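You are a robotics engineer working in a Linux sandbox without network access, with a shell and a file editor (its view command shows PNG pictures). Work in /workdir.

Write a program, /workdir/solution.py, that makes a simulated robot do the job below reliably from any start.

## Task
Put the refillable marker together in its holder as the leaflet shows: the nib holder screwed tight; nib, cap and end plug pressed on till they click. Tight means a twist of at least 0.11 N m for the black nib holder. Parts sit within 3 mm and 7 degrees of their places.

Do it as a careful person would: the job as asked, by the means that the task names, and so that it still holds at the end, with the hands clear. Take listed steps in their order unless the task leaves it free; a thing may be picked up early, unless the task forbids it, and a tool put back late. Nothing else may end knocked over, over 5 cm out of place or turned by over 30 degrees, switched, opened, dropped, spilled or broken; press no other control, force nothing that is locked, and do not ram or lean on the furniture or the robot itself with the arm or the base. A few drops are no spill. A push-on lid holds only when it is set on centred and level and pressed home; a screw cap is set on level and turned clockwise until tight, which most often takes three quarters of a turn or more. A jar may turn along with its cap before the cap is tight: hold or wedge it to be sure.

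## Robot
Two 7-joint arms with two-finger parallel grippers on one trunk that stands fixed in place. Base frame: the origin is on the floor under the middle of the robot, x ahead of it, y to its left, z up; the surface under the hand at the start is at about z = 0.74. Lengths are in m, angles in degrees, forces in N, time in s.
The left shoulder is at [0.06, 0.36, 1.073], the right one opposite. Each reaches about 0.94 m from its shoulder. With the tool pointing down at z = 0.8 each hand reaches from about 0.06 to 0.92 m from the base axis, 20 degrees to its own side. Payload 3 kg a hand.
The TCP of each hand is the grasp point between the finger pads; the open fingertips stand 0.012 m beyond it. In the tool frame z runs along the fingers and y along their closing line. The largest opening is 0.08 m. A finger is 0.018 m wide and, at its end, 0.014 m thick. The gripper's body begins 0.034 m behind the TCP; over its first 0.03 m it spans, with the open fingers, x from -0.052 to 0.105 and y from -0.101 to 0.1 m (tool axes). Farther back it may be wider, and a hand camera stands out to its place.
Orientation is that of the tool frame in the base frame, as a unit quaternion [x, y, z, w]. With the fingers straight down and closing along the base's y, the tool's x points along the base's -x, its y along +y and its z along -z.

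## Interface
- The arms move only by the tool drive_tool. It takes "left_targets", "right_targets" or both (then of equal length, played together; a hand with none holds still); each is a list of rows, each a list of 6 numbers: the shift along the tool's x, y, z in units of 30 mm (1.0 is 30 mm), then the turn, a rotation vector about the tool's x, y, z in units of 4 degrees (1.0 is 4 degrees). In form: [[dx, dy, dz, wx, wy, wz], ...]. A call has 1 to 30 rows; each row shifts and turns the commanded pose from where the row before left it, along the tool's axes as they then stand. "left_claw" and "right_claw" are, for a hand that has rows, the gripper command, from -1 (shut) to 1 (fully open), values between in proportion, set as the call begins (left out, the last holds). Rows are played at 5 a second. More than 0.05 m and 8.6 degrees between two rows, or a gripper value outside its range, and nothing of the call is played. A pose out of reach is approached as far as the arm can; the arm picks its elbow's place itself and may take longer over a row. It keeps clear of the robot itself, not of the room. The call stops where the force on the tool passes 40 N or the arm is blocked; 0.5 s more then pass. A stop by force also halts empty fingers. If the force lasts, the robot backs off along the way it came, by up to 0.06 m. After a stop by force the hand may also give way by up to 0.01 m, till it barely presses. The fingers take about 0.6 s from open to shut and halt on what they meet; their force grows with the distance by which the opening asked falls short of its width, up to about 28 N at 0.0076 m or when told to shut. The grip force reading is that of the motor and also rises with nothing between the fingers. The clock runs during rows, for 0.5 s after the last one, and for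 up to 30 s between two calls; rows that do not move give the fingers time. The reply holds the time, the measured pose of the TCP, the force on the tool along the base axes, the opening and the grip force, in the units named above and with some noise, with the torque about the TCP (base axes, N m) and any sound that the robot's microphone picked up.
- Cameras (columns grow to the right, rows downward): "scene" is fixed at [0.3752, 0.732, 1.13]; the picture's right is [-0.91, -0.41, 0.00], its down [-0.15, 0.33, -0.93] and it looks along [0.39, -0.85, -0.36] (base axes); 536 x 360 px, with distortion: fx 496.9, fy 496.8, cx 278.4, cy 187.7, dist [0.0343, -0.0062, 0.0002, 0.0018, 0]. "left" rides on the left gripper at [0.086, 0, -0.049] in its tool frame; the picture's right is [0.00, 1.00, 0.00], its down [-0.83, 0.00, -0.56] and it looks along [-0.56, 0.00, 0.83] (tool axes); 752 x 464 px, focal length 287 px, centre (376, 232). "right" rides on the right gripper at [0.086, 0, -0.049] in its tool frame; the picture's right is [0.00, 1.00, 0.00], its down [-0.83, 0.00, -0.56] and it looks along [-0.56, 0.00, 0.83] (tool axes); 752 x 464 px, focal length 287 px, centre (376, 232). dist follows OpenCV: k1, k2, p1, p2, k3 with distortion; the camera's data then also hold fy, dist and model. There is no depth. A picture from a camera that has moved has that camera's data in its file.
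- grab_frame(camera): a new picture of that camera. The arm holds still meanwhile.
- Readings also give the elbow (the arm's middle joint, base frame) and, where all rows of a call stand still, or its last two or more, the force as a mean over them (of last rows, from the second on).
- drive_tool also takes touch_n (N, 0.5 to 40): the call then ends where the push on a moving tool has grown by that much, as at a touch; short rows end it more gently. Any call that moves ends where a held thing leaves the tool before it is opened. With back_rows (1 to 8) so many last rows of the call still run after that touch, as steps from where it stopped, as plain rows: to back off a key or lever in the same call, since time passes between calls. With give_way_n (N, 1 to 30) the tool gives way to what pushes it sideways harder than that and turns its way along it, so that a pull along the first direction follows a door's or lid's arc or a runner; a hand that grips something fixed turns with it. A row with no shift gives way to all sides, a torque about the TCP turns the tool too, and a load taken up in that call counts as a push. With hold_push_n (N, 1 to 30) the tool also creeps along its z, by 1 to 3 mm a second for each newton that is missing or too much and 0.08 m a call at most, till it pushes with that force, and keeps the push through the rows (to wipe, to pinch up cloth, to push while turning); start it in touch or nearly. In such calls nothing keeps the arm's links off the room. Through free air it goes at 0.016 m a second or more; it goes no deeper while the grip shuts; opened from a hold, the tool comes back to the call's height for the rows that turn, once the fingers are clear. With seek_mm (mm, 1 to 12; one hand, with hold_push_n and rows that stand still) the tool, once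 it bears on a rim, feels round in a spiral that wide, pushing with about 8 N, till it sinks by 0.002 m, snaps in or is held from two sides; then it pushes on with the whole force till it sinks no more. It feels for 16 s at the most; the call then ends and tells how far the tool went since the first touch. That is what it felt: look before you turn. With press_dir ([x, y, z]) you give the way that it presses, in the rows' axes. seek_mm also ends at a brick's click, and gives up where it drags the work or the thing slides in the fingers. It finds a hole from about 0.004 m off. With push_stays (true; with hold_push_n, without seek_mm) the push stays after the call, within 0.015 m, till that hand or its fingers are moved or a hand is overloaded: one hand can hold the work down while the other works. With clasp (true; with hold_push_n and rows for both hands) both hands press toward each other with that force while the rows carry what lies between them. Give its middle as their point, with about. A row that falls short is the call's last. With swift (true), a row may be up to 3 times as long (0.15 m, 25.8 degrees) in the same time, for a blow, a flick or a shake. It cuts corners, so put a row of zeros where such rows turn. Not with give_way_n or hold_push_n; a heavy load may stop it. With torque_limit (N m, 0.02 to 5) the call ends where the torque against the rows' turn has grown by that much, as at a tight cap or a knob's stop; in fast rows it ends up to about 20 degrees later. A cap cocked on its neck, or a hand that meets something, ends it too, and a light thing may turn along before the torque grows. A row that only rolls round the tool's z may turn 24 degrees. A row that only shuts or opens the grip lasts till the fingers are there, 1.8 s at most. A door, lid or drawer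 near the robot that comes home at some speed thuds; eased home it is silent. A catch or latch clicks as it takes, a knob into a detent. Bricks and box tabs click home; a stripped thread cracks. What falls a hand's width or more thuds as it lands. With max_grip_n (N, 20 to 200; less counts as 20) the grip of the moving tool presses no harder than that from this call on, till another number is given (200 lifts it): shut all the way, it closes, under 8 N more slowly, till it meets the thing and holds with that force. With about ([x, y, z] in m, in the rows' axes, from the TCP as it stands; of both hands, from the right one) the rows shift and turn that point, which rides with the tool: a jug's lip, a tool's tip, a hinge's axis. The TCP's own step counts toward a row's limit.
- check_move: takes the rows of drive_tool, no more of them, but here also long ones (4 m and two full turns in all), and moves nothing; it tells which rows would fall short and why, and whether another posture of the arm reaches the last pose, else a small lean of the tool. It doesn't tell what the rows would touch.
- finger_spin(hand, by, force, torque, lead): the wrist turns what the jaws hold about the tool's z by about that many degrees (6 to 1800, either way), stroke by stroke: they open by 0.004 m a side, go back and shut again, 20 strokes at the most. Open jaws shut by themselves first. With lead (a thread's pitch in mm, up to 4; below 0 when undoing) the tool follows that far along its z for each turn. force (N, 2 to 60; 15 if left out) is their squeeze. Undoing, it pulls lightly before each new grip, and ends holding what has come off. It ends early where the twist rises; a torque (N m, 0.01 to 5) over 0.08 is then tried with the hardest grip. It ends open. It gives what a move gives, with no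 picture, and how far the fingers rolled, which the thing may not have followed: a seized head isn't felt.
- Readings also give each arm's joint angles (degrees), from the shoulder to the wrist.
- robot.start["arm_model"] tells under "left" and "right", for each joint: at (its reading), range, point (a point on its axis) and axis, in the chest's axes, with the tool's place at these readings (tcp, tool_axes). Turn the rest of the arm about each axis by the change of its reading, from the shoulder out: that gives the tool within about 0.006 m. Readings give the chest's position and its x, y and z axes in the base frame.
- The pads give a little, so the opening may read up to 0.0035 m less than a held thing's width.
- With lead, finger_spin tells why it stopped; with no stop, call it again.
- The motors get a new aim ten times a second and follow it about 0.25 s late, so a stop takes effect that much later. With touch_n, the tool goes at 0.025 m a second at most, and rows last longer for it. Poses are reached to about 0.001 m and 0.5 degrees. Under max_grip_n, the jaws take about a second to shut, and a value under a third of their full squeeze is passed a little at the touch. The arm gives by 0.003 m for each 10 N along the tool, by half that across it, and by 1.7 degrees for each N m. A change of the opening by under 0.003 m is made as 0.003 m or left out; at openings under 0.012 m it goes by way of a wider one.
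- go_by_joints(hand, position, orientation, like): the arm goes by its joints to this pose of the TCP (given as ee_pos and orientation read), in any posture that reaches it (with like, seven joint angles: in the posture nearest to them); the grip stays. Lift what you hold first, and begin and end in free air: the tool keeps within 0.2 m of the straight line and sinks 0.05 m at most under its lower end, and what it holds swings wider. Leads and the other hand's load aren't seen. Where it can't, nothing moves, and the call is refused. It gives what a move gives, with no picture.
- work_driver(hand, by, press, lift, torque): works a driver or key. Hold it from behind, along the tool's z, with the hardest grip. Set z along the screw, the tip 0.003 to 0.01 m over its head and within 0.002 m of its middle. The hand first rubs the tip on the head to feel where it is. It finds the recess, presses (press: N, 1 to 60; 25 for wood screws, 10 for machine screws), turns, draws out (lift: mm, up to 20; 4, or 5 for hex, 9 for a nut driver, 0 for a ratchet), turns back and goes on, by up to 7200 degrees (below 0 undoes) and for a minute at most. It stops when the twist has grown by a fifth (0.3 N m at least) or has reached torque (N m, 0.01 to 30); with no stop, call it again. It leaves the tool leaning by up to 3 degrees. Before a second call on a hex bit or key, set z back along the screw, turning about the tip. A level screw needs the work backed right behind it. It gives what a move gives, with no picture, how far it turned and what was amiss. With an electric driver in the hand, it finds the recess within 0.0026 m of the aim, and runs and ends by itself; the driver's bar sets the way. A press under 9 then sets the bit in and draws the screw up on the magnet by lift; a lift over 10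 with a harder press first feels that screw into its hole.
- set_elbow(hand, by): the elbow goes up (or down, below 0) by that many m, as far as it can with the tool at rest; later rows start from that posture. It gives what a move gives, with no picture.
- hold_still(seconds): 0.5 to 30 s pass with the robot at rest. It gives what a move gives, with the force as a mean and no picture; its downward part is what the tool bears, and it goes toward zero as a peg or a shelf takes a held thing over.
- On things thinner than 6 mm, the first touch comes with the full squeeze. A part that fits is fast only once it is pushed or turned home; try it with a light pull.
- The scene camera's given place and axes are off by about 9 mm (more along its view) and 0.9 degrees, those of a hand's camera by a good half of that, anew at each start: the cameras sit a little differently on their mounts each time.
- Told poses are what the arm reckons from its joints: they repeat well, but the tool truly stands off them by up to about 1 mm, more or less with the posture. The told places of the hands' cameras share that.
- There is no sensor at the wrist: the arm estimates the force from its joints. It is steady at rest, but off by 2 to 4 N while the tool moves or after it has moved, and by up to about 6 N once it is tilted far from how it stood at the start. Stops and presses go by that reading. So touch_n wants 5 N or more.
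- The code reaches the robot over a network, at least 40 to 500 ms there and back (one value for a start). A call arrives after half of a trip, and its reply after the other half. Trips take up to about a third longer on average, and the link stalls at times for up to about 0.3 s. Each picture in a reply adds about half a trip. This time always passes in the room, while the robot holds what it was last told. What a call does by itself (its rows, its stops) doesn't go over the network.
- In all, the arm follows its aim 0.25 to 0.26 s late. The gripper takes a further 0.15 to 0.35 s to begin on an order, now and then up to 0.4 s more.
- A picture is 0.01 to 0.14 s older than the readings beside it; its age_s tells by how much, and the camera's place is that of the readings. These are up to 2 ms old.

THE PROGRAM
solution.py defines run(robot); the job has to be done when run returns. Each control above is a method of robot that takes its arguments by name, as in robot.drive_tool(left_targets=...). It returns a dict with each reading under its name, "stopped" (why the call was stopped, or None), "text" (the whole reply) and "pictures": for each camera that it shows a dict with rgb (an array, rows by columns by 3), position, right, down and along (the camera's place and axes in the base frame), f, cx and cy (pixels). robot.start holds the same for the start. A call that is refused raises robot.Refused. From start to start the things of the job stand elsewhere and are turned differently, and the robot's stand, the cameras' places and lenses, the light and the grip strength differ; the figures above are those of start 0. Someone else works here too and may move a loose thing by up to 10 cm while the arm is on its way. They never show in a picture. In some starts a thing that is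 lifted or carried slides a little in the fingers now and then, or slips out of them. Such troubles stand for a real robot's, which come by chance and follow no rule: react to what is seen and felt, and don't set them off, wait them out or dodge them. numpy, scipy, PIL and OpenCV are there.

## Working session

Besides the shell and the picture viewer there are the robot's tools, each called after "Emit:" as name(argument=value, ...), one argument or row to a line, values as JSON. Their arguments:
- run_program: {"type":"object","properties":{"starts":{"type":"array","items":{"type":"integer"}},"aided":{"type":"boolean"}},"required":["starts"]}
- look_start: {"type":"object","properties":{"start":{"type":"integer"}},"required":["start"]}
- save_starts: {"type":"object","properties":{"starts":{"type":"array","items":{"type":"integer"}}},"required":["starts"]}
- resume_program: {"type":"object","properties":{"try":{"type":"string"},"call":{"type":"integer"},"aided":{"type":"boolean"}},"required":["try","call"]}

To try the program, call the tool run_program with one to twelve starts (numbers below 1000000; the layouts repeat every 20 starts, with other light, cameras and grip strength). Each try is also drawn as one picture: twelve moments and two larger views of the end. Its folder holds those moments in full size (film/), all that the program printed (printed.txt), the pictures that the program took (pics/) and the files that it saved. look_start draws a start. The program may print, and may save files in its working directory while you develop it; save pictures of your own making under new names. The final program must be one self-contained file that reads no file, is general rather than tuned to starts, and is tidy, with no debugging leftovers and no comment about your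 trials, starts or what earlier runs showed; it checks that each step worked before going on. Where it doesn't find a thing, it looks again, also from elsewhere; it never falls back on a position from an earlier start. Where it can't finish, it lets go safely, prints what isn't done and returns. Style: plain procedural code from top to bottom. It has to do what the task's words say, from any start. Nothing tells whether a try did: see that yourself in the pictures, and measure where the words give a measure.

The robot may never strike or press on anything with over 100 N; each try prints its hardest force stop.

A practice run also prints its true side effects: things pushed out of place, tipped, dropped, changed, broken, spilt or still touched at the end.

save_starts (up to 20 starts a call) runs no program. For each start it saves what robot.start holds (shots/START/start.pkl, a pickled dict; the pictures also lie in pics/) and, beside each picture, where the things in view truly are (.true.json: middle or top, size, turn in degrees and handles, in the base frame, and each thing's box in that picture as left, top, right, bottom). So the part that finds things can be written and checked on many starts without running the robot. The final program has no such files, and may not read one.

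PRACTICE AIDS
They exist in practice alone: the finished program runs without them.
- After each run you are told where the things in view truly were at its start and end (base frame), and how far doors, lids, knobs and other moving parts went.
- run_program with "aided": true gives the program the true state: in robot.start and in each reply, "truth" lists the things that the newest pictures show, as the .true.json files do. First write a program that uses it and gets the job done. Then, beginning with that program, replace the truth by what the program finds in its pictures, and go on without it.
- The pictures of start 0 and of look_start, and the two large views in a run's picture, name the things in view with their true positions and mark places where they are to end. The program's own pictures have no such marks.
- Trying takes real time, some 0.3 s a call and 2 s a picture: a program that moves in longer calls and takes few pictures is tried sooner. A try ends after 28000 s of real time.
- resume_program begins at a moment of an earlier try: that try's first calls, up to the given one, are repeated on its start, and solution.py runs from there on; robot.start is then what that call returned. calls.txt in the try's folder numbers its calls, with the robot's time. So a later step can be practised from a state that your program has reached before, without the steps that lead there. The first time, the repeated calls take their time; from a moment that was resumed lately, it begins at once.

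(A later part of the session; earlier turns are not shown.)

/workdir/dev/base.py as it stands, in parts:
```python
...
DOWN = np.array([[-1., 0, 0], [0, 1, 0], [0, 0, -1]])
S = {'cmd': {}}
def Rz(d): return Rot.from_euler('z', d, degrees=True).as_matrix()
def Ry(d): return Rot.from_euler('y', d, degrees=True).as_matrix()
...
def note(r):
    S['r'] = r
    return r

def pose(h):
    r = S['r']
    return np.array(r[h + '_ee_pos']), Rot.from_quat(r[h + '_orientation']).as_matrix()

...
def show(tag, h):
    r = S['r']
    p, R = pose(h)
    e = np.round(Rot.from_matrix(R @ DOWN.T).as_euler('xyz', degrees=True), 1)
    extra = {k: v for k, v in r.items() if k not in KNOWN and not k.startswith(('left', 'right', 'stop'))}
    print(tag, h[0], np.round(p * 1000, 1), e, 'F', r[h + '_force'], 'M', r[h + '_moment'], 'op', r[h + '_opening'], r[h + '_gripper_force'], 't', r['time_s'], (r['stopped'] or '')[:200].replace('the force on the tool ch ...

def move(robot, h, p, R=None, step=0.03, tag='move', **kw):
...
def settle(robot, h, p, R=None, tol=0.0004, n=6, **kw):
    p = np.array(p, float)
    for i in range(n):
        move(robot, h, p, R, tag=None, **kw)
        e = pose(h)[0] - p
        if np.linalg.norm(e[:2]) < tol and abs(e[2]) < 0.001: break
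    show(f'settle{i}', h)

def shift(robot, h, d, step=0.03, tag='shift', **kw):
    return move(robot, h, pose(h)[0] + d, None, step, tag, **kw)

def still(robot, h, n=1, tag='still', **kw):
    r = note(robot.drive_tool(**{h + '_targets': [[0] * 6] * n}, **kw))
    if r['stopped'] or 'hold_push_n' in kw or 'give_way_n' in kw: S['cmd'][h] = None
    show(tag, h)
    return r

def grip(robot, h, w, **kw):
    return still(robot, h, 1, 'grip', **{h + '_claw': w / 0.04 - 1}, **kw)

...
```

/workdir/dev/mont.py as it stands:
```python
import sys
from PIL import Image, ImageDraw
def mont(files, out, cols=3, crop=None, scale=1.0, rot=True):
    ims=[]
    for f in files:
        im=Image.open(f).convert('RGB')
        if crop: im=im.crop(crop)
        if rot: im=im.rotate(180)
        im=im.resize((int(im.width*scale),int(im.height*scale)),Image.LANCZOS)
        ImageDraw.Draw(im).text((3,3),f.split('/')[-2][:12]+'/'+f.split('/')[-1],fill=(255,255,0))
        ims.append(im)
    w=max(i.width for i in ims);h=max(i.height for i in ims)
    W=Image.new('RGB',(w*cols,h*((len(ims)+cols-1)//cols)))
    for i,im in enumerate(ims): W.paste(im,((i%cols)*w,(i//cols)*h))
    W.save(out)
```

Emit:
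resume_program(
  try="runs/008_start1",
  call=83,
  aided=true,
)

```text
start 1: the program ran to its end; ended at 334 s after 126 calls; force stops 0; side effects: none; picture: runs/009_start1/film.png
truly, at the start (base frame, m): steel marker holder middle [0.585, 0.016, 0.764], turned -17.0 degrees; marker barrel middle [0.67, 0.244, 0.797], turned -88.0 degrees; teal ink cartridge middle [0.673, 0.168, 0.799], turned -88.0 degrees; teal collar middle [0.594, 0.203, 0.754], turned -88.0 degrees; black nib holder middle [0.679, -0.132, 0.766], turned -90.0 degrees; felt nib middle [0.599, -0.132, 0.764], turned -90.0 degrees; white marker cap middle [0.679, -0.208, 0.775], turned -90.0 degrees; teal end plug middle [0.599, -0.208, 0.754], turned -90.0 degrees; barrel tray middle [0.632, 0.204, 0.753], turned -88.0 degrees; nib tray middle [0.639, -0.17, 0.75], turned -90.0 degrees; marker leaflet middle [0.906, -0.048, 0.873], turned -94.0 degrees
truly, at the end (base frame, m): steel marker holder middle [0.585, 0.016, 0.764], turned -17.0 degrees; marker barrel middle [0.585, 0.016, 0.814], turned -77.0 degrees; teal collar middle [0.584, 0.016, 0.851], turned -88.0 degrees; black nib holder middle [0.585, 0.016, 0.876], turned -97.0 degrees; white marker cap middle [0.585, 0.016, 0.901], turned -91.0 degrees; teal end plug middle [0.585, 0.016, 0.933], turned -90.0 degrees; nib tray middle [0.639, -0.17, 0.75], turned -90.0 degrees; barrel tray middle [0.632, 0.206, 0.753], turned -88.0 degrees; marker leaflet middle [0.906, -0.048, 0.873], turned -94.0 degrees
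 [0.599, -0.208, 0.784] -90.0 0 [0.777, 0.791]
move r [ 599.1 -207.5  984.1] [0.  0.5 0.3] F [-0.2, 0.0, -0.5] M [0.01, 0.03, -0.23] op 0.0211 24.9 t 309.7  
move r [585.4  15.6 985.6] [0.  0.2 0.3] F [-0.7, -0.3, 0.8] M [-0.15, 0.0, -0.18] op 0.0211 24.7 t 312.0  
settle0 r [585.2  15.8 965.8] [0.1 0.2 0.2] F [-1.6, -0.9, 0.5] M [0.06, -0.19, -0.15] op 0.0211 24.8 t 313.0  
   truth teal end plug [0.585, 0.016, 0.953] -90.0 0 [0.946, 0.96]
shift r [586.   16.3 945.9] [0.  0.2 0.2] F [-0.9, 0.1, 1.0] M [-0.01, -0.05, -0.02] op 0.0211 24.4 t 315.6 stopped in row 6 (right hand): TOUCH 
   truth teal end plug [0.586, 0.016, 0.934] -90.0 0 [0.927, 0.941]
shift r [585.7  16.2 945.8] [0.1 0.2 0.2] F [-1.2, 0.3, 3.2] M [-0.04, -0.01, -0.06] op 0.0211 25.3 t 316.9  
shift r [586.   16.5 945.7] [0.1 0.2 0.2] F [-1.5, 0.2, 5.7] M [-0.14, 0.0, -0.05] op 0.0211 25.3 t 317.9  
shift r [585.8  16.7 945.7] [0.1 0.2 0.2] F [-1.5, -0.1, 7.2] M [-0.08, -0.09, -0.08] op 0.0211 24.8 t 318.8  
shift r [585.7  17.  945.6] [0.2 0.1 0.2] F [-1.5, 0.0, 9.9] M [-0.07, -0.1, -0.1] op 0.0211 25.0 t 319.8  
shift r [586.   16.6 944.6] [0.2 0.1 0.2] F [-1.5, -0.2, 11.2] M [-0.07, 0.16, -0.15] op 0.0211 24.8 t 320.8  {'heard': 'snap'}
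['heard: snap']
shift r [586.1  16.9 944.6] [0.1 0.1 0.2] F [-1.7, -0.7, 14.5] M [-0.12, 0.18, -0.12] op 0.0211 25.0 t 321.7  
shift r [586.3  17.  944.5] [ 0.1 -0.   0.2] F [-2.0, -1.2, 16.3] M [-0.17, 0.17, -0.14] op 0.0211 24.9 t 322.6  
shift r [586.1  17.  944.4] [ 0.1 -0.1  0.2] F [-1.9, -0.9, 19.4] M [-0.21, 0.15, -0.16] op 0.0211 24.8 t 323.6  
shift r [586.   17.  944.4] [ 0.2 -0.1  0.2] F [-1.9, -1.1, 21.1] M [-0.23, 0.12, -0.15] op 0.0211 25.2 t 324.6  
shift r [586.8  17.3 944.4] [ 0.2 -0.2  0.2] F [-1.6, -1.5, 24.0] M [-0.18, 0.08, -0.22] op 0.0211 25.0 t 325.5  
shift r [587.1  17.7 944.5] [ 0.2 -0.3  0.2] F [-1.8, -1.6, 26.0] M [-0.25, 0.08, -0.18] op 0.0211 25.1 t 326.5  
shift r [587.3  17.3 944.5] [ 0.3 -0.5  0.2] F [-1.5, -1.4, 29.1] M [-0.17, 0.11, -0.18] op 0.0211 25.0 t 327.4  
   truth teal end plug [0.587, 0.018, 0.933] -90.0 1 [0.926, 0.94]
grip r [587.4  17.8 944.4] [ 0.6 -0.7  0.2] F [0.5, -0.1, 0.1] M [0.09, 0.18, -0.05] op 0.0452 0.0 t 330.3  
shift r [585.7  16.4 977.8] [0.1 0.2 0.2] F [0.1, -1.2, -1.5] M [0.17, -0.15, -0.05] op 0.0452 0.1 t 331.4  
   truth teal end plug [0.585, 0.016, 0.933] -90.0 0 [0.926, 0.94]
move r [ 548.8 -249.8 1000. ] [ 0.  -0.3 -0.2] F [-1.0, -0.6, -0.8] M [-0.04, 0.21, 0.0] op 0.0452 0.1 t 334.3
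```

```bash
cd /workdir; head -92 runs/009_start1/printed.txt | grep -v "^move" | cut -c1-150;  python3 -c "
import sys,glob; sys.path.insert(0,'dev')
from mont import mont
d='runs/009_start1/'
mont([d+n+'.png' for n in 'n_done f_lift f_over f_home f_rel w_lift w_over w_home w_rel p_lift p_over p_rel'.split()],'m1.png',6,(266,120,486,464),1.45)
"
```

```text
settle5 r [585.4  15.9 883.8] [ 0.   0.1 20.1] F [-1.0, -0.7, -0.2] M [0.05, -0.02, 0.0] op 0.0289 0.1 t 195.6  
grip r [585.4  16.  883.8] [ 0.   0.1 19.6] F [-0.8, -0.8, -0.5] M [0.06, -0.02, -0.08] op 0.0179 25.1 t 196.9  
turn r [585.4  16.  883.8] [ 0.   0.  19.1] F [-0.8, -0.7, -0.8] M [0.04, 0.01, -0.05] op 0.0179 25.2 t 198.5  
   truth black nib holder [0.585, 0.016, 0.876] -95.0 0 [0.855, 0.897]
turn r [585.4  16.  883.8] [ 0.   0.1 18.1] F [-0.5, -0.6, -1.1] M [0.04, 0.13, -0.07] op 0.0179 24.8 t 200.0  
   truth black nib holder [0.585, 0.016, 0.876] -96.0 0 [0.855, 0.897]
turn r [585.   16.  883.8] [-0.  -0.2 17.1] F [-0.5, -0.4, -0.7] M [-0.11, 0.29, 0.07] op 0.0179 25.0 t 201.6  
   truth black nib holder [0.585, 0.016, 0.876] -97.0 0 [0.855, 0.897]
turn r [585.1  16.1 883.8] [-0.  -0.2 16.2] F [-0.1, -0.3, -0.9] M [-0.06, 0.16, 0.09] op 0.0179 24.9 t 203.2  
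   truth black nib holder [0.585, 0.016, 0.876] -98.0 0 [0.855, 0.897]
turn r [585.2  16.2 883.8] [-0.  -0.2 15.2] F [0.0, 0.1, -0.6] M [-0.02, 0.22, 0.17] op 0.0179 25.3 t 204.7  
   truth black nib holder [0.585, 0.016, 0.876] -99.0 0 [0.855, 0.897]
turn r [585.2  16.2 883.8] [-0.  -0.2 14.3] F [-0.3, 0.3, -0.7] M [-0.04, 0.18, 0.14] op 0.0179 25.0 t 206.3  
   truth black nib holder [0.585, 0.016, 0.876] -99.0 0 [0.855, 0.897]
turn r [585.2  16.1 883.8] [-0.  -0.2 13.3] F [0.0, -0.2, -0.6] M [0.08, 0.21, 0.21] op 0.0179 25.0 t 207.8  
   truth black nib holder [0.585, 0.016, 0.876] -100.0 0 [0.855, 0.897]
turn r [585.3  16.2 883.8] [-0.  -0.2 12.1] F [0.4, 0.0, -1.0] M [0.1, 0.19, 0.13] op 0.0179 24.9 t 209.4  
   truth black nib holder [0.585, 0.016, 0.876] -100.0 0 [0.855, 0.897]
   truth black nib holder [0.585, 0.016, 0.876] -100.0 0 [0.855, 0.897]
   truth marker barrel [0.585, 0.016, 0.815] -80.0 0 [0.762, 0.867]
   truth steel marker holder [0.585, 0.016, 0.764] -17.0 0 [0.74, 0.788]
   truth teal collar [0.584, 0.016, 0.851] -92.0 0 [0.847, 0.855]
grip r [585.3  16.1 883.8] [-0.  -0.2 11.9] F [0.1, -0.1, -1.0] M [0.05, 0.18, -0.09] op 0.0398 0.1 t 211.2  
shift r [584.9  16.1 924.1] [-0.  -0.2 11.9] F [-0.2, -0.9, -0.9] M [0.04, 0.07, -0.14] op 0.0398 0.1 t 212.3  
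settle0 r [585.3  15.8 929.7] [ 0.  -0.2 -0.3] F [-0.8, -0.2, -0.7] M [-0.07, 0.09, -0.25] op 0.0398 0.1 t 213.5  
   truth black nib holder [0.585, 0.016, 0.876] -100.0 0 [0.855, 0.897]
   truth marker barrel [0.585, 0.016, 0.815] -80.0 0 [0.762, 0.867]
   truth steel marker holder [0.585, 0.016, 0.764] -17.0 0 [0.74, 0.788]
   truth teal collar [0.584, 0.016, 0.851] -91.0 0 [0.847, 0.855]
settle1 r [ 599.  -131.8  774.9] [ 0.   0.  -0.1] F [-1.1, -1.1, -0.7] M [-0.02, 0.01, -0.04] op 0.0398 0.0 t 219.3  
grip r [ 598.8 -131.4  774.7] [-0.5 -0.2 -0.1] F [-1.4, -1.1, -0.6] M [0.03, 0.06, -0.12] op 0.0105 25.1 t 221.1  
shift r [ 598.8 -131.8  804.4] [-0.5 -0.2 -0.1] F [-1.2, -1.0, -0.4] M [-0.01, -0.2, -0.2] op 0.0105 25.4 t 222.6  
   truth felt nib [0.599, -0.132, 0.794] -90.0 0 [0.776, 0.811]
settle5 r [584.7  16.  932.3] [ 0.3  0.3 -0.3] F [-0.6, -0.8, 0.1] M [-0.09, 0.19, -0.21] op 0.0105 25.1 t 232.7  
   truth felt nib [0.585, 0.016, 0.921] -90.0 1 [0.904, 0.939]
shift r [585.5  16.3 911.9] [ 0.5  0.  -0.3] F [-0.6, -0.7, 1.2] M [-0.18, 0.12, -0.16] op 0.0105 25.2 t 235.1 stopped in row 6 (right hand): TOUCH 
   truth felt nib [0.585, 0.016, 0.901] -90.0 1 [0.884, 0.918]
shift r [585.6  16.4 911.9] [ 0.5 -0.1 -0.3] F [-0.7, -0.8, 3.2] M [-0.2, 0.14, -0.15] op 0.0105 25.2 t 236.4  
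shift r [585.3  16.3 911.8] [ 0.6 -0.2 -0.3] F [-0.5, -0.5, 5.4] M [-0.16, 0.16, -0.13] op 0.0105 25.0 t 237.4  
shift r [585.8  16.7 911.7] [ 0.6 -0.2 -0.3] F [-0.9, -1.1, 7.9] M [-0.12, 0.17, -0.15] op 0.0105 24.9 t 238.3  
shift r [585.7  16.8 911.5] [ 0.6 -0.3 -0.3] F [-0.9, -1.3, 10.9] M [-0.14, 0.17, -0.18] op 0.0105 25.5 t 239.3  
shift r [585.9  17.  911.4] [ 0.7 -0.3 -0.3] F [-1.1, -1.5, 12.7] M [-0.14, 0.19, -0.17] op 0.0105 25.0 t 240.3  
shift r [586.5  17.3 910.6] [ 0.6 -0.3 -0.3] F [-2.0, -2.0, 14.6] M [-0.21, 0.22, -0.12] op 0.0105 25.0 t 241.2  {'heard': 'snap'}
['heard: snap']
shift r [586.3  17.3 910.6] [ 0.6 -0.3 -0.3] F [-1.4, -1.5, 15.9] M [-0.21, 0.21, -0.12] op 0.0105 25.1 t 242.2  
shift r [586.7  17.4 910.5] [ 0.7 -0.5 -0.3] F [-2.0, -1.5, 19.7] M [-0.3, 0.23, -0.12] op 0.0105 25.0 t 243.1  
shift r [586.8  17.7 910.5] [ 0.7 -0.6 -0.2] F [-2.2, -1.6, 21.1] M [-0.29, 0.25, -0.1] op 0.0105 24.8 t 244.1  
shift r [587.5  17.4 910.4] [ 0.8 -0.6 -0.2] F [-3.0, -1.4, 24.4] M [-0.26, 0.21, -0.15] op 0.0105 24.4 t 245.1  
shift r [587.4  17.7 910.4] [ 0.9 -0.8 -0.2] F [-2.5, -1.8, 26.2] M [-0.27, 0.14, -0.12] op 0.0105 24.9 t 246.0  
shift r [587.8  17.6 910.1] [ 0.9 -0.8 -0.2] F [-2.8, -1.4, 28.9] M [-0.24, 0.13, -0.15] op 0.0105 24.9 t 247.0  
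   truth felt nib [0.588, 0.018, 0.9] -89.0 1 [0.882, 0.917]
grip r [587.5  17.  910.1] [ 0.8 -0.8 -0.2] F [-0.8, 0.1, -0.6] M [-0.05, 0.08, -0.2] op 0.0445 0.1 t 249.5  
shift r [585.6  16.2 944. ] [ 0.3  0.1 -0.2] F [-0.6, -0.3, -1.3] M [0.08, 0.08, -0.08] op 0.0445 0.1 t 250.7  
   truth felt nib [0.585, 0.016, 0.9] -89.0 0 [0.883, 0.917]
settle5 r [ 678.6 -207.8  790.3] [ 0.5 -0.   0.3] F [-0.1, 1.1, 0.0] M [-0.08, -0.03, 0.05] op 0.0445 0.0 t 261.5  
grip r [ 678.6 -207.5  789.8] [ 0.3 -0.1  0.2] F [-0.5, 1.2, 0.4] M [0.1, -0.05, -0.03] op 0.0242 25.5 t 263.8  
shift r [ 678.5 -208.7  820. ] [ 0.3 -0.1  0.2] F [0.3, -0.1, -0.8] M [-0.01, 0.04, -0.17] op 0.0242 24.6 t 265.3  
   truth white marker cap [0.679, -0.209, 0.805] -90.0 0 [0.775, 0.835]
settle4 r [585.   16.1 970.1] [ 0.3 -0.1 -0.3] F [1.1, -0.2, -0.4] M [0.2, 0.15, -0.21] op 0.0242 25.1 t 275.0  
   truth white marker cap [0.586, 0.016, 0.955] -91.0 0 [0.925, 0.985]
shift r [585.   15.8 917.2] [ 0.3  0.  -0.3] F [0.9, -0.3, 0.9] M [0.06, 0.31, -0.2] op 0.0242 25.0 t 278.9 stopped in row 13 (right hand): TOUCH 
   truth white marker cap [0.586, 0.016, 0.902] -91.0 0 [0.872, 0.932]
shift r [585.   15.9 917.1] [ 0.3  0.  -0.3] F [0.8, -0.2, 2.5] M [0.06, 0.32, -0.21] op 0.0242 25.2 t 280.3  
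shift r [585.3  16.2 917. ] [ 0.5 -0.1 -0.3] F [0.5, -0.5, 6.0] M [0.07, 0.31, -0.22] op 0.0242 24.4 t 281.2  
shift r [585.8  16.5 916.8] [ 0.5 -0.1 -0.3] F [0.6, -0.8, 7.8] M [0.1, 0.3, -0.19] op 0.0242 25.2 t 282.2  
shift r [585.6  16.7 916.7] [ 0.5 -0.2 -0.3] F [0.1, -1.0, 11.5] M [0.02, 0.25, -0.18] op 0.0242 25.3 t 283.2  
shift r [585.7  16.7 916.6] [ 0.3 -0.3 -0.3] F [0.0, -1.2, 12.8] M [0.02, 0.23, -0.16] op 0.0242 25.1 t 284.2  
shift r [585.7  16.5 915.9] [ 0.1 -0.1 -0.3] F [-1.0, -1.7, 14.4] M [-0.28, 0.43, -0.07] op 0.0242 24.7 t 285.1  {'heard': 'snap'}
['heard: snap']
shift r [585.8  16.4 915.9] [ 0.2 -0.2 -0.3] F [-1.3, -1.7, 16.0] M [-0.27, 0.4, -0.07] op 0.0242 25.1 t 286.1  
shift r [586.1  16.5 915.9] [ 0.2 -0.2 -0.3] F [-2.0, -2.2, 19.5] M [-0.3, 0.45, -0.07] op 0.0242 25.2 t 287.0  
shift r [586.4  16.7 915.6] [ 0.1 -0.2 -0.3] F [-2.4, -2.6, 21.2] M [-0.35, 0.47, -0.06] op 0.0242 25.3 t 288.1  
shift r [586.5  16.6 915.6] [ 0.2 -0.3 -0.3] F [-2.0, -2.5, 24.6] M [-0.35, 0.42, -0.05] op 0.0242 24.8 t 289.0  
shift r [586.6  16.6 915.6] [ 0.2 -0.3 -0.3] F [-2.1, -2.6, 26.3] M [-0.35, 0.41, -0.06] op 0.0242 25.0 t 290.0  
shift r [586.9  16.7 915.6] [ 0.1 -0.5 -0.3] F [-2.9, -3.3, 29.5] M [-0.44, 0.44, -0.05] op 0.0242 25.0 t 290.9  
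   truth white marker cap [0.587, 0.017, 0.901] -91.0 1 [0.871, 0.931]
grip r [587.7  16.6 915.7] [ 0.1 -0.3 -0.3] F [1.0, 0.2, -0.9] M [0.0, 0.21, 0.02] op 0.0449 0.0 t 293.6  
shift r [584.6  16.5 948.3] [ 0.1 -0.3 -0.3] F [-0.3, -0.5, -1.3] M [0.09, 0.2, -0.16] op 0.0449 0.0 t 294.7  
   truth white marker cap [0.585, 0.016, 0.901] -91.0 0 [0.871, 0.931]
settle3 r [ 599.1 -208.   765.6] [0.1 0.3 0.3] F [-0.9, 1.2, 0.4] M [-0.13, 0.08, -0.15] op 0.0449 0.1 t 303.3  
grip r [ 599.3 -208.3  765.7] [0.  0.3 0.2] F [-1.2, 1.1, 0.4] M [-0.13, 0.09, -0.14] op 0.0211 24.7 t 305.6  
shift r [ 598.8 -208.5  795.7] [0.  0.3 0.3] F [-0.5, -1.0, -1.2] M [0.02, 0.0, -0.02] op 0.0211 25.2 t 307.2  
```

View /workdir/m1.png

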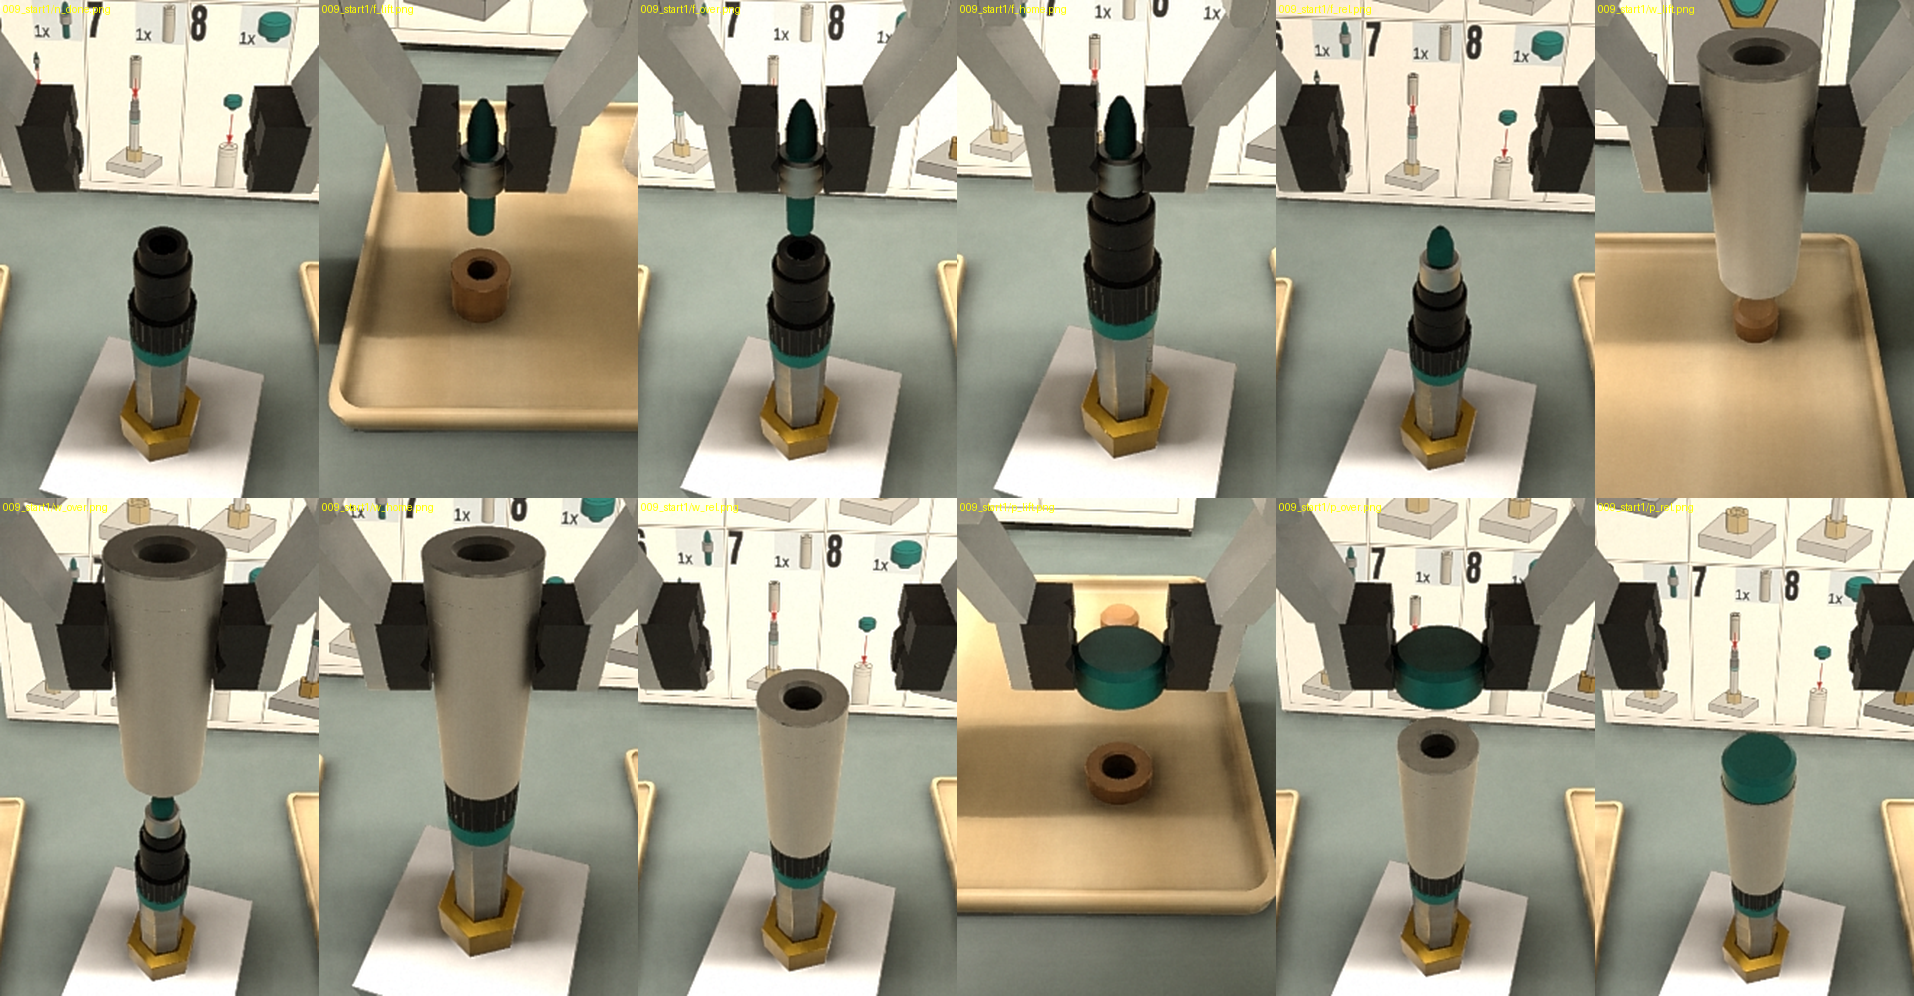

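```bash
cd /workdir; cat > dev/e9.py <<'EOF'
SH = {'left': np.array([0.06, 0.36, 1.073]), 'right': np.array([0.06, -0.36, 1.073])}
PARK = {'left': [0.50, 0.36, 1.02], 'right': [0.50, -0.36, 1.02]}
def ori(yaw, lean=0.): return Rz(yaw) @ Ry(-lean) @ DOWN
def stretch(h, p, R):
    w = np.array(p) - 0.207 * R[:, 2] - SH[h]
    a = w @ R[:, 2]
    return np.hypot(a, np.linalg.norm(w - a * R[:, 2]) - 0.088)
def radial(h, p): return np.degrees(np.arctan2(p[1] - SH[h][1], p[0] - SH[h][0]))
def lean_for(h, p, yaw):
    for l in range(0, 40, 2):
        if stretch(h, p, ori(yaw, l)) < 0.69: break
    return l
K = {}
LOG = []
def learn(r):
    for t in r.get('truth', []):
        n = t['name']
        K[n] = t
def pic(robot, h, tag):
    r = robot.grab_frame(camera=h)
    learn(r)
    P = dict(r['pictures'][h]); rgb = P.pop('rgb')
    P['png'] = cv2.imencode('.png', rgb)[1]
    LOG.append(dict(tag=tag, hand=h, pic=P, truth=r['truth'], last={k: v for k, v in S['r'].items() if k not in ('pictures', 'truth', 'arm_model')}))
    return r
def C(n): return np.array(K[n]['centre'], float)
def rel(h, n):
    learn(S['r'])
    p, R = pose(h)
    print('    rel', n, np.round((C(n) - p) * 1000, 1), K[n]['tilt'], K[n]['yaw'])
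def press(robot, h, xy, zgoal, fmax=30, snap=False):
    for k in range(40):
        p = pose(h)[0]
        d = np.r_[np.clip(xy - p[:2], -0.001, 0.001) * 0.7, -max(0.002, min(0.02, p[2] - zgoal - 0.002))]
        r = shift(robot, h, d, step=0.004, tag=None)
        if r.get('heard'): print('heard', r['heard'], r[h + '_force'])
        if r['stopped'] or r[h + '_force'][2] > fmax or (snap and r.get('heard')): break
    show(f'press{k} goal {zgoal:.4f}', h)

HOLD = 'steel marker holder'
PARTS = [('marker barrel', 'left', 0.745, 0.081, 0.762, 0.788), ('teal ink cartridge', 'left', 0.745, 0.110, 0.774, 0.867), ('teal collar', 'left', 0.750, 0.010, 0.847, 0.882),
         ('black nib holder', 'right', 0.745, 0.030, 0.861, 0.882), ('felt nib', 'right', 0.747, 0.028, 0.883, 0.897), ('white marker cap', 'right', 0.745, 0.045, 0.871, 0.917), ('teal end plug', 'right', 0.747, 0.019, 0.926, 0.931)]
def run(robot):
    try: job(robot)
    finally: pickle.dump(LOG, open('log.pkl', 'wb'))
def job(robot):
    note(robot.start); learn(robot.start)
    move(robot, 'left', PARK['left'], DOWN, tag=None); move(robot, 'right', PARK['right'], DOWN, tag=None)
    cur = None
    for name, h, z0, up, z1, top in PARTS:
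        print('==', name)
        sgn = 1 if h == 'left' else -1
        if h != cur:
            if cur: move(robot, cur, PARK[cur], DOWN, tag=None)
            cur = h
            move(robot, h, [0.60, 0.12 * sgn, 1.03], DOWN, tag=None, **{h + '_claw': 1.0})
            pic(robot, h, 'survey')
            if h == 'left':
                H = C(HOLD); y0 = radial(h, H)
                for i, (dy, ln, z) in enumerate([(0, 10, 0.90), (40, 10, 0.89), (-40, 10, 0.89), (0, 35, 0.90)]):
                    ln = max(ln, lean_for(h, [H[0], H[1], z], y0 + dy))
                    move(robot, h, [H[0], H[1], z], ori(y0 + dy, ln), tag=None)
                    pic(robot, h, f'cal{i}')
        H = C(HOLD)
        yaw = radial(h, H)
        if name == 'marker barrel': yaw += (K[HOLD]['yaw'] - yaw + 30) % 60 - 30
        lean = lean_for(h, [H[0], H[1], top + up + 0.03], yaw + (0 if name != 'black nib holder' else 30))
        c = C(name); py = radial(h, c) * 0.3
        if name == 'marker barrel': py = K[name]['yaw'] + 60 if K[name]['yaw'] > -105 else K[name]['yaw'] + 120
        lean = max(lean, lean_for(h, [c[0], c[1], top + up + 0.03], py))
        print('lean', lean, 'yaw', yaw, py)
        for attempt in range(3):
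            c = C(name)
            move(robot, h, [pose(h)[0][0], pose(h)[0][1], max(pose(h)[0][2], top + 0.04)], tag=None)
            move(robot, h, [c[0], c[1], max(top + 0.04, 0.9)], ori(py, lean), tag=None, **{h + '_claw': 0.3})
            move(robot, h, [c[0], c[1], z0 + up + 0.06], ori(py, lean), tag=None)
            pic(robot, h, name + ':above')
            if np.linalg.norm(C(name) - c) < 0.004: break
            print('!!! MOVED', name, c, C(name))
        c = C(name)
        settle(robot, h, [c[0], c[1], z0 + up], ori(py, lean), tol=0.0006)
        pic(robot, h, name + ':pre')
        if np.linalg.norm(C(name) - c) > 0.004: print('!!! MOVED late', name, c, C(name)); return
        grip(robot, h, 0); rel(h, name)
        pic(robot, h, name + ':grip')
        shift(robot, h, [0, 0, 0.04], step=0.012, tag='lift'); rel(h, name)
        pic(robot, h, name + ':lift')
        move(robot, h, [c[0], c[1], top + up + 0.035]); rel(h, name)
        move(robot, h, [H[0], H[1], top + up + 0.035], ori(yaw, lean)); rel(h, name)
        pic(robot, h, name + ':high')
        if S['r'][h + '_opening'] < 0.004:
            print('!!! DROPPED', name); move(robot, h, [0.60, 0.12 * sgn, 1.03], DOWN, tag=None, **{h + '_claw': 1.0}); pic(robot, h, 'dropped'); print(K[name]); return
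        if np.linalg.norm(C(HOLD) - H) > 0.004:
            print('!!! MOVED holder', H, C(HOLD), K[HOLD]['yaw']); H = C(HOLD)
            if name == 'marker barrel': yaw += (K[HOLD]['yaw'] - yaw + 30) % 60 - 30
            move(robot, h, [H[0], H[1], top + up + 0.035], ori(yaw, lean))
        off = (C(name) - pose(h)[0])[:2]
        xy = H[:2] - off * (np.linalg.norm(off) > 0.0012)
        up = pose(h)[0][2] - K[name]['foot_top_z'][0]
        settle(robot, h, [xy[0], xy[1], top + up + 0.008], ori(yaw, lean)); rel(h, name)
        pic(robot, h, name + ':over')
        move(robot, h, [xy[0], xy[1], z1 + up - 0.004], step=0.005, touch_n=6, tag='down'); rel(h, name)
        print('    foot', K[name]['foot_top_z'][0], 'home', z1)
        pic(robot, h, name + ':touch')
        if name == 'black nib holder':
            press(robot, h, xy, z1 + up, 4)
            half = 50 if lean == 0 else 30
            z = pose(h)[0][2]
            ya = yaw
            for k in range(26):
                p0, R0 = pose(h)
                yb = yaw - half
                z -= (ya - yb) / 360 * 0.002
                r = move(robot, h, [xy[0], xy[1], z], ori(yb, lean), torque_limit=0.15, tag='turn'); learn(r)
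                print('    foot', K[name]['foot_top_z'][0], K[name]['yaw'], K['marker barrel']['yaw'], K[HOLD]['yaw'])
                done = r['stopped'] and K[name]['foot_top_z'][0] < 0.8556
                if done: still(robot, h, 3, tag='tight')
                still(robot, h, 1, tag=None, **{h + '_claw': 0.032 / 0.04 - 1})
                if done: still(robot, h, 3, tag='loose'); break
                ya = yaw + half
                z = max(z, 0.855 + up)
                move(robot, h, [xy[0], xy[1], z], ori(ya, lean), tag=None)
                still(robot, h, 1, tag=None, **{h + '_claw': -1})
        else:
            press(robot, h, xy, z1 + up, {'marker barrel': 8, 'teal collar': 15}.get(name, 30), name in ('felt nib', 'white marker cap', 'teal end plug'))
        learn(S['r']); print('    foot', K[name]['foot_top_z'][0], 'home', z1, 'tilt', K[name]['tilt'])
        pic(robot, h, name + ':home')
        shift(robot, h, [0, 0, max(0, S['r'][h + '_force'][2] - 2) * 0.0005], tag=None)
        still(robot, h, 1, tag=None, **{h + '_claw': 0.3})
        shift(robot, h, [0, 0, 0.04], tag=None)
        pic(robot, h, name + ':rel')
        print('    foot', K[name]['foot_top_z'][0], 'home', z1, 'tilt', K[name]['tilt'])
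        if abs(K[name]['foot_top_z'][0] - z1 + (0.006 if name == 'black nib holder' else 0)) > 0.0015: print('!!! FAILED', name); return
    move(robot, cur, PARK[cur], DOWN, tag=None)
    print('DONE')
EOF
cat dev/base.py dev/e9.py > solution.py
```

```text
(no output)
```

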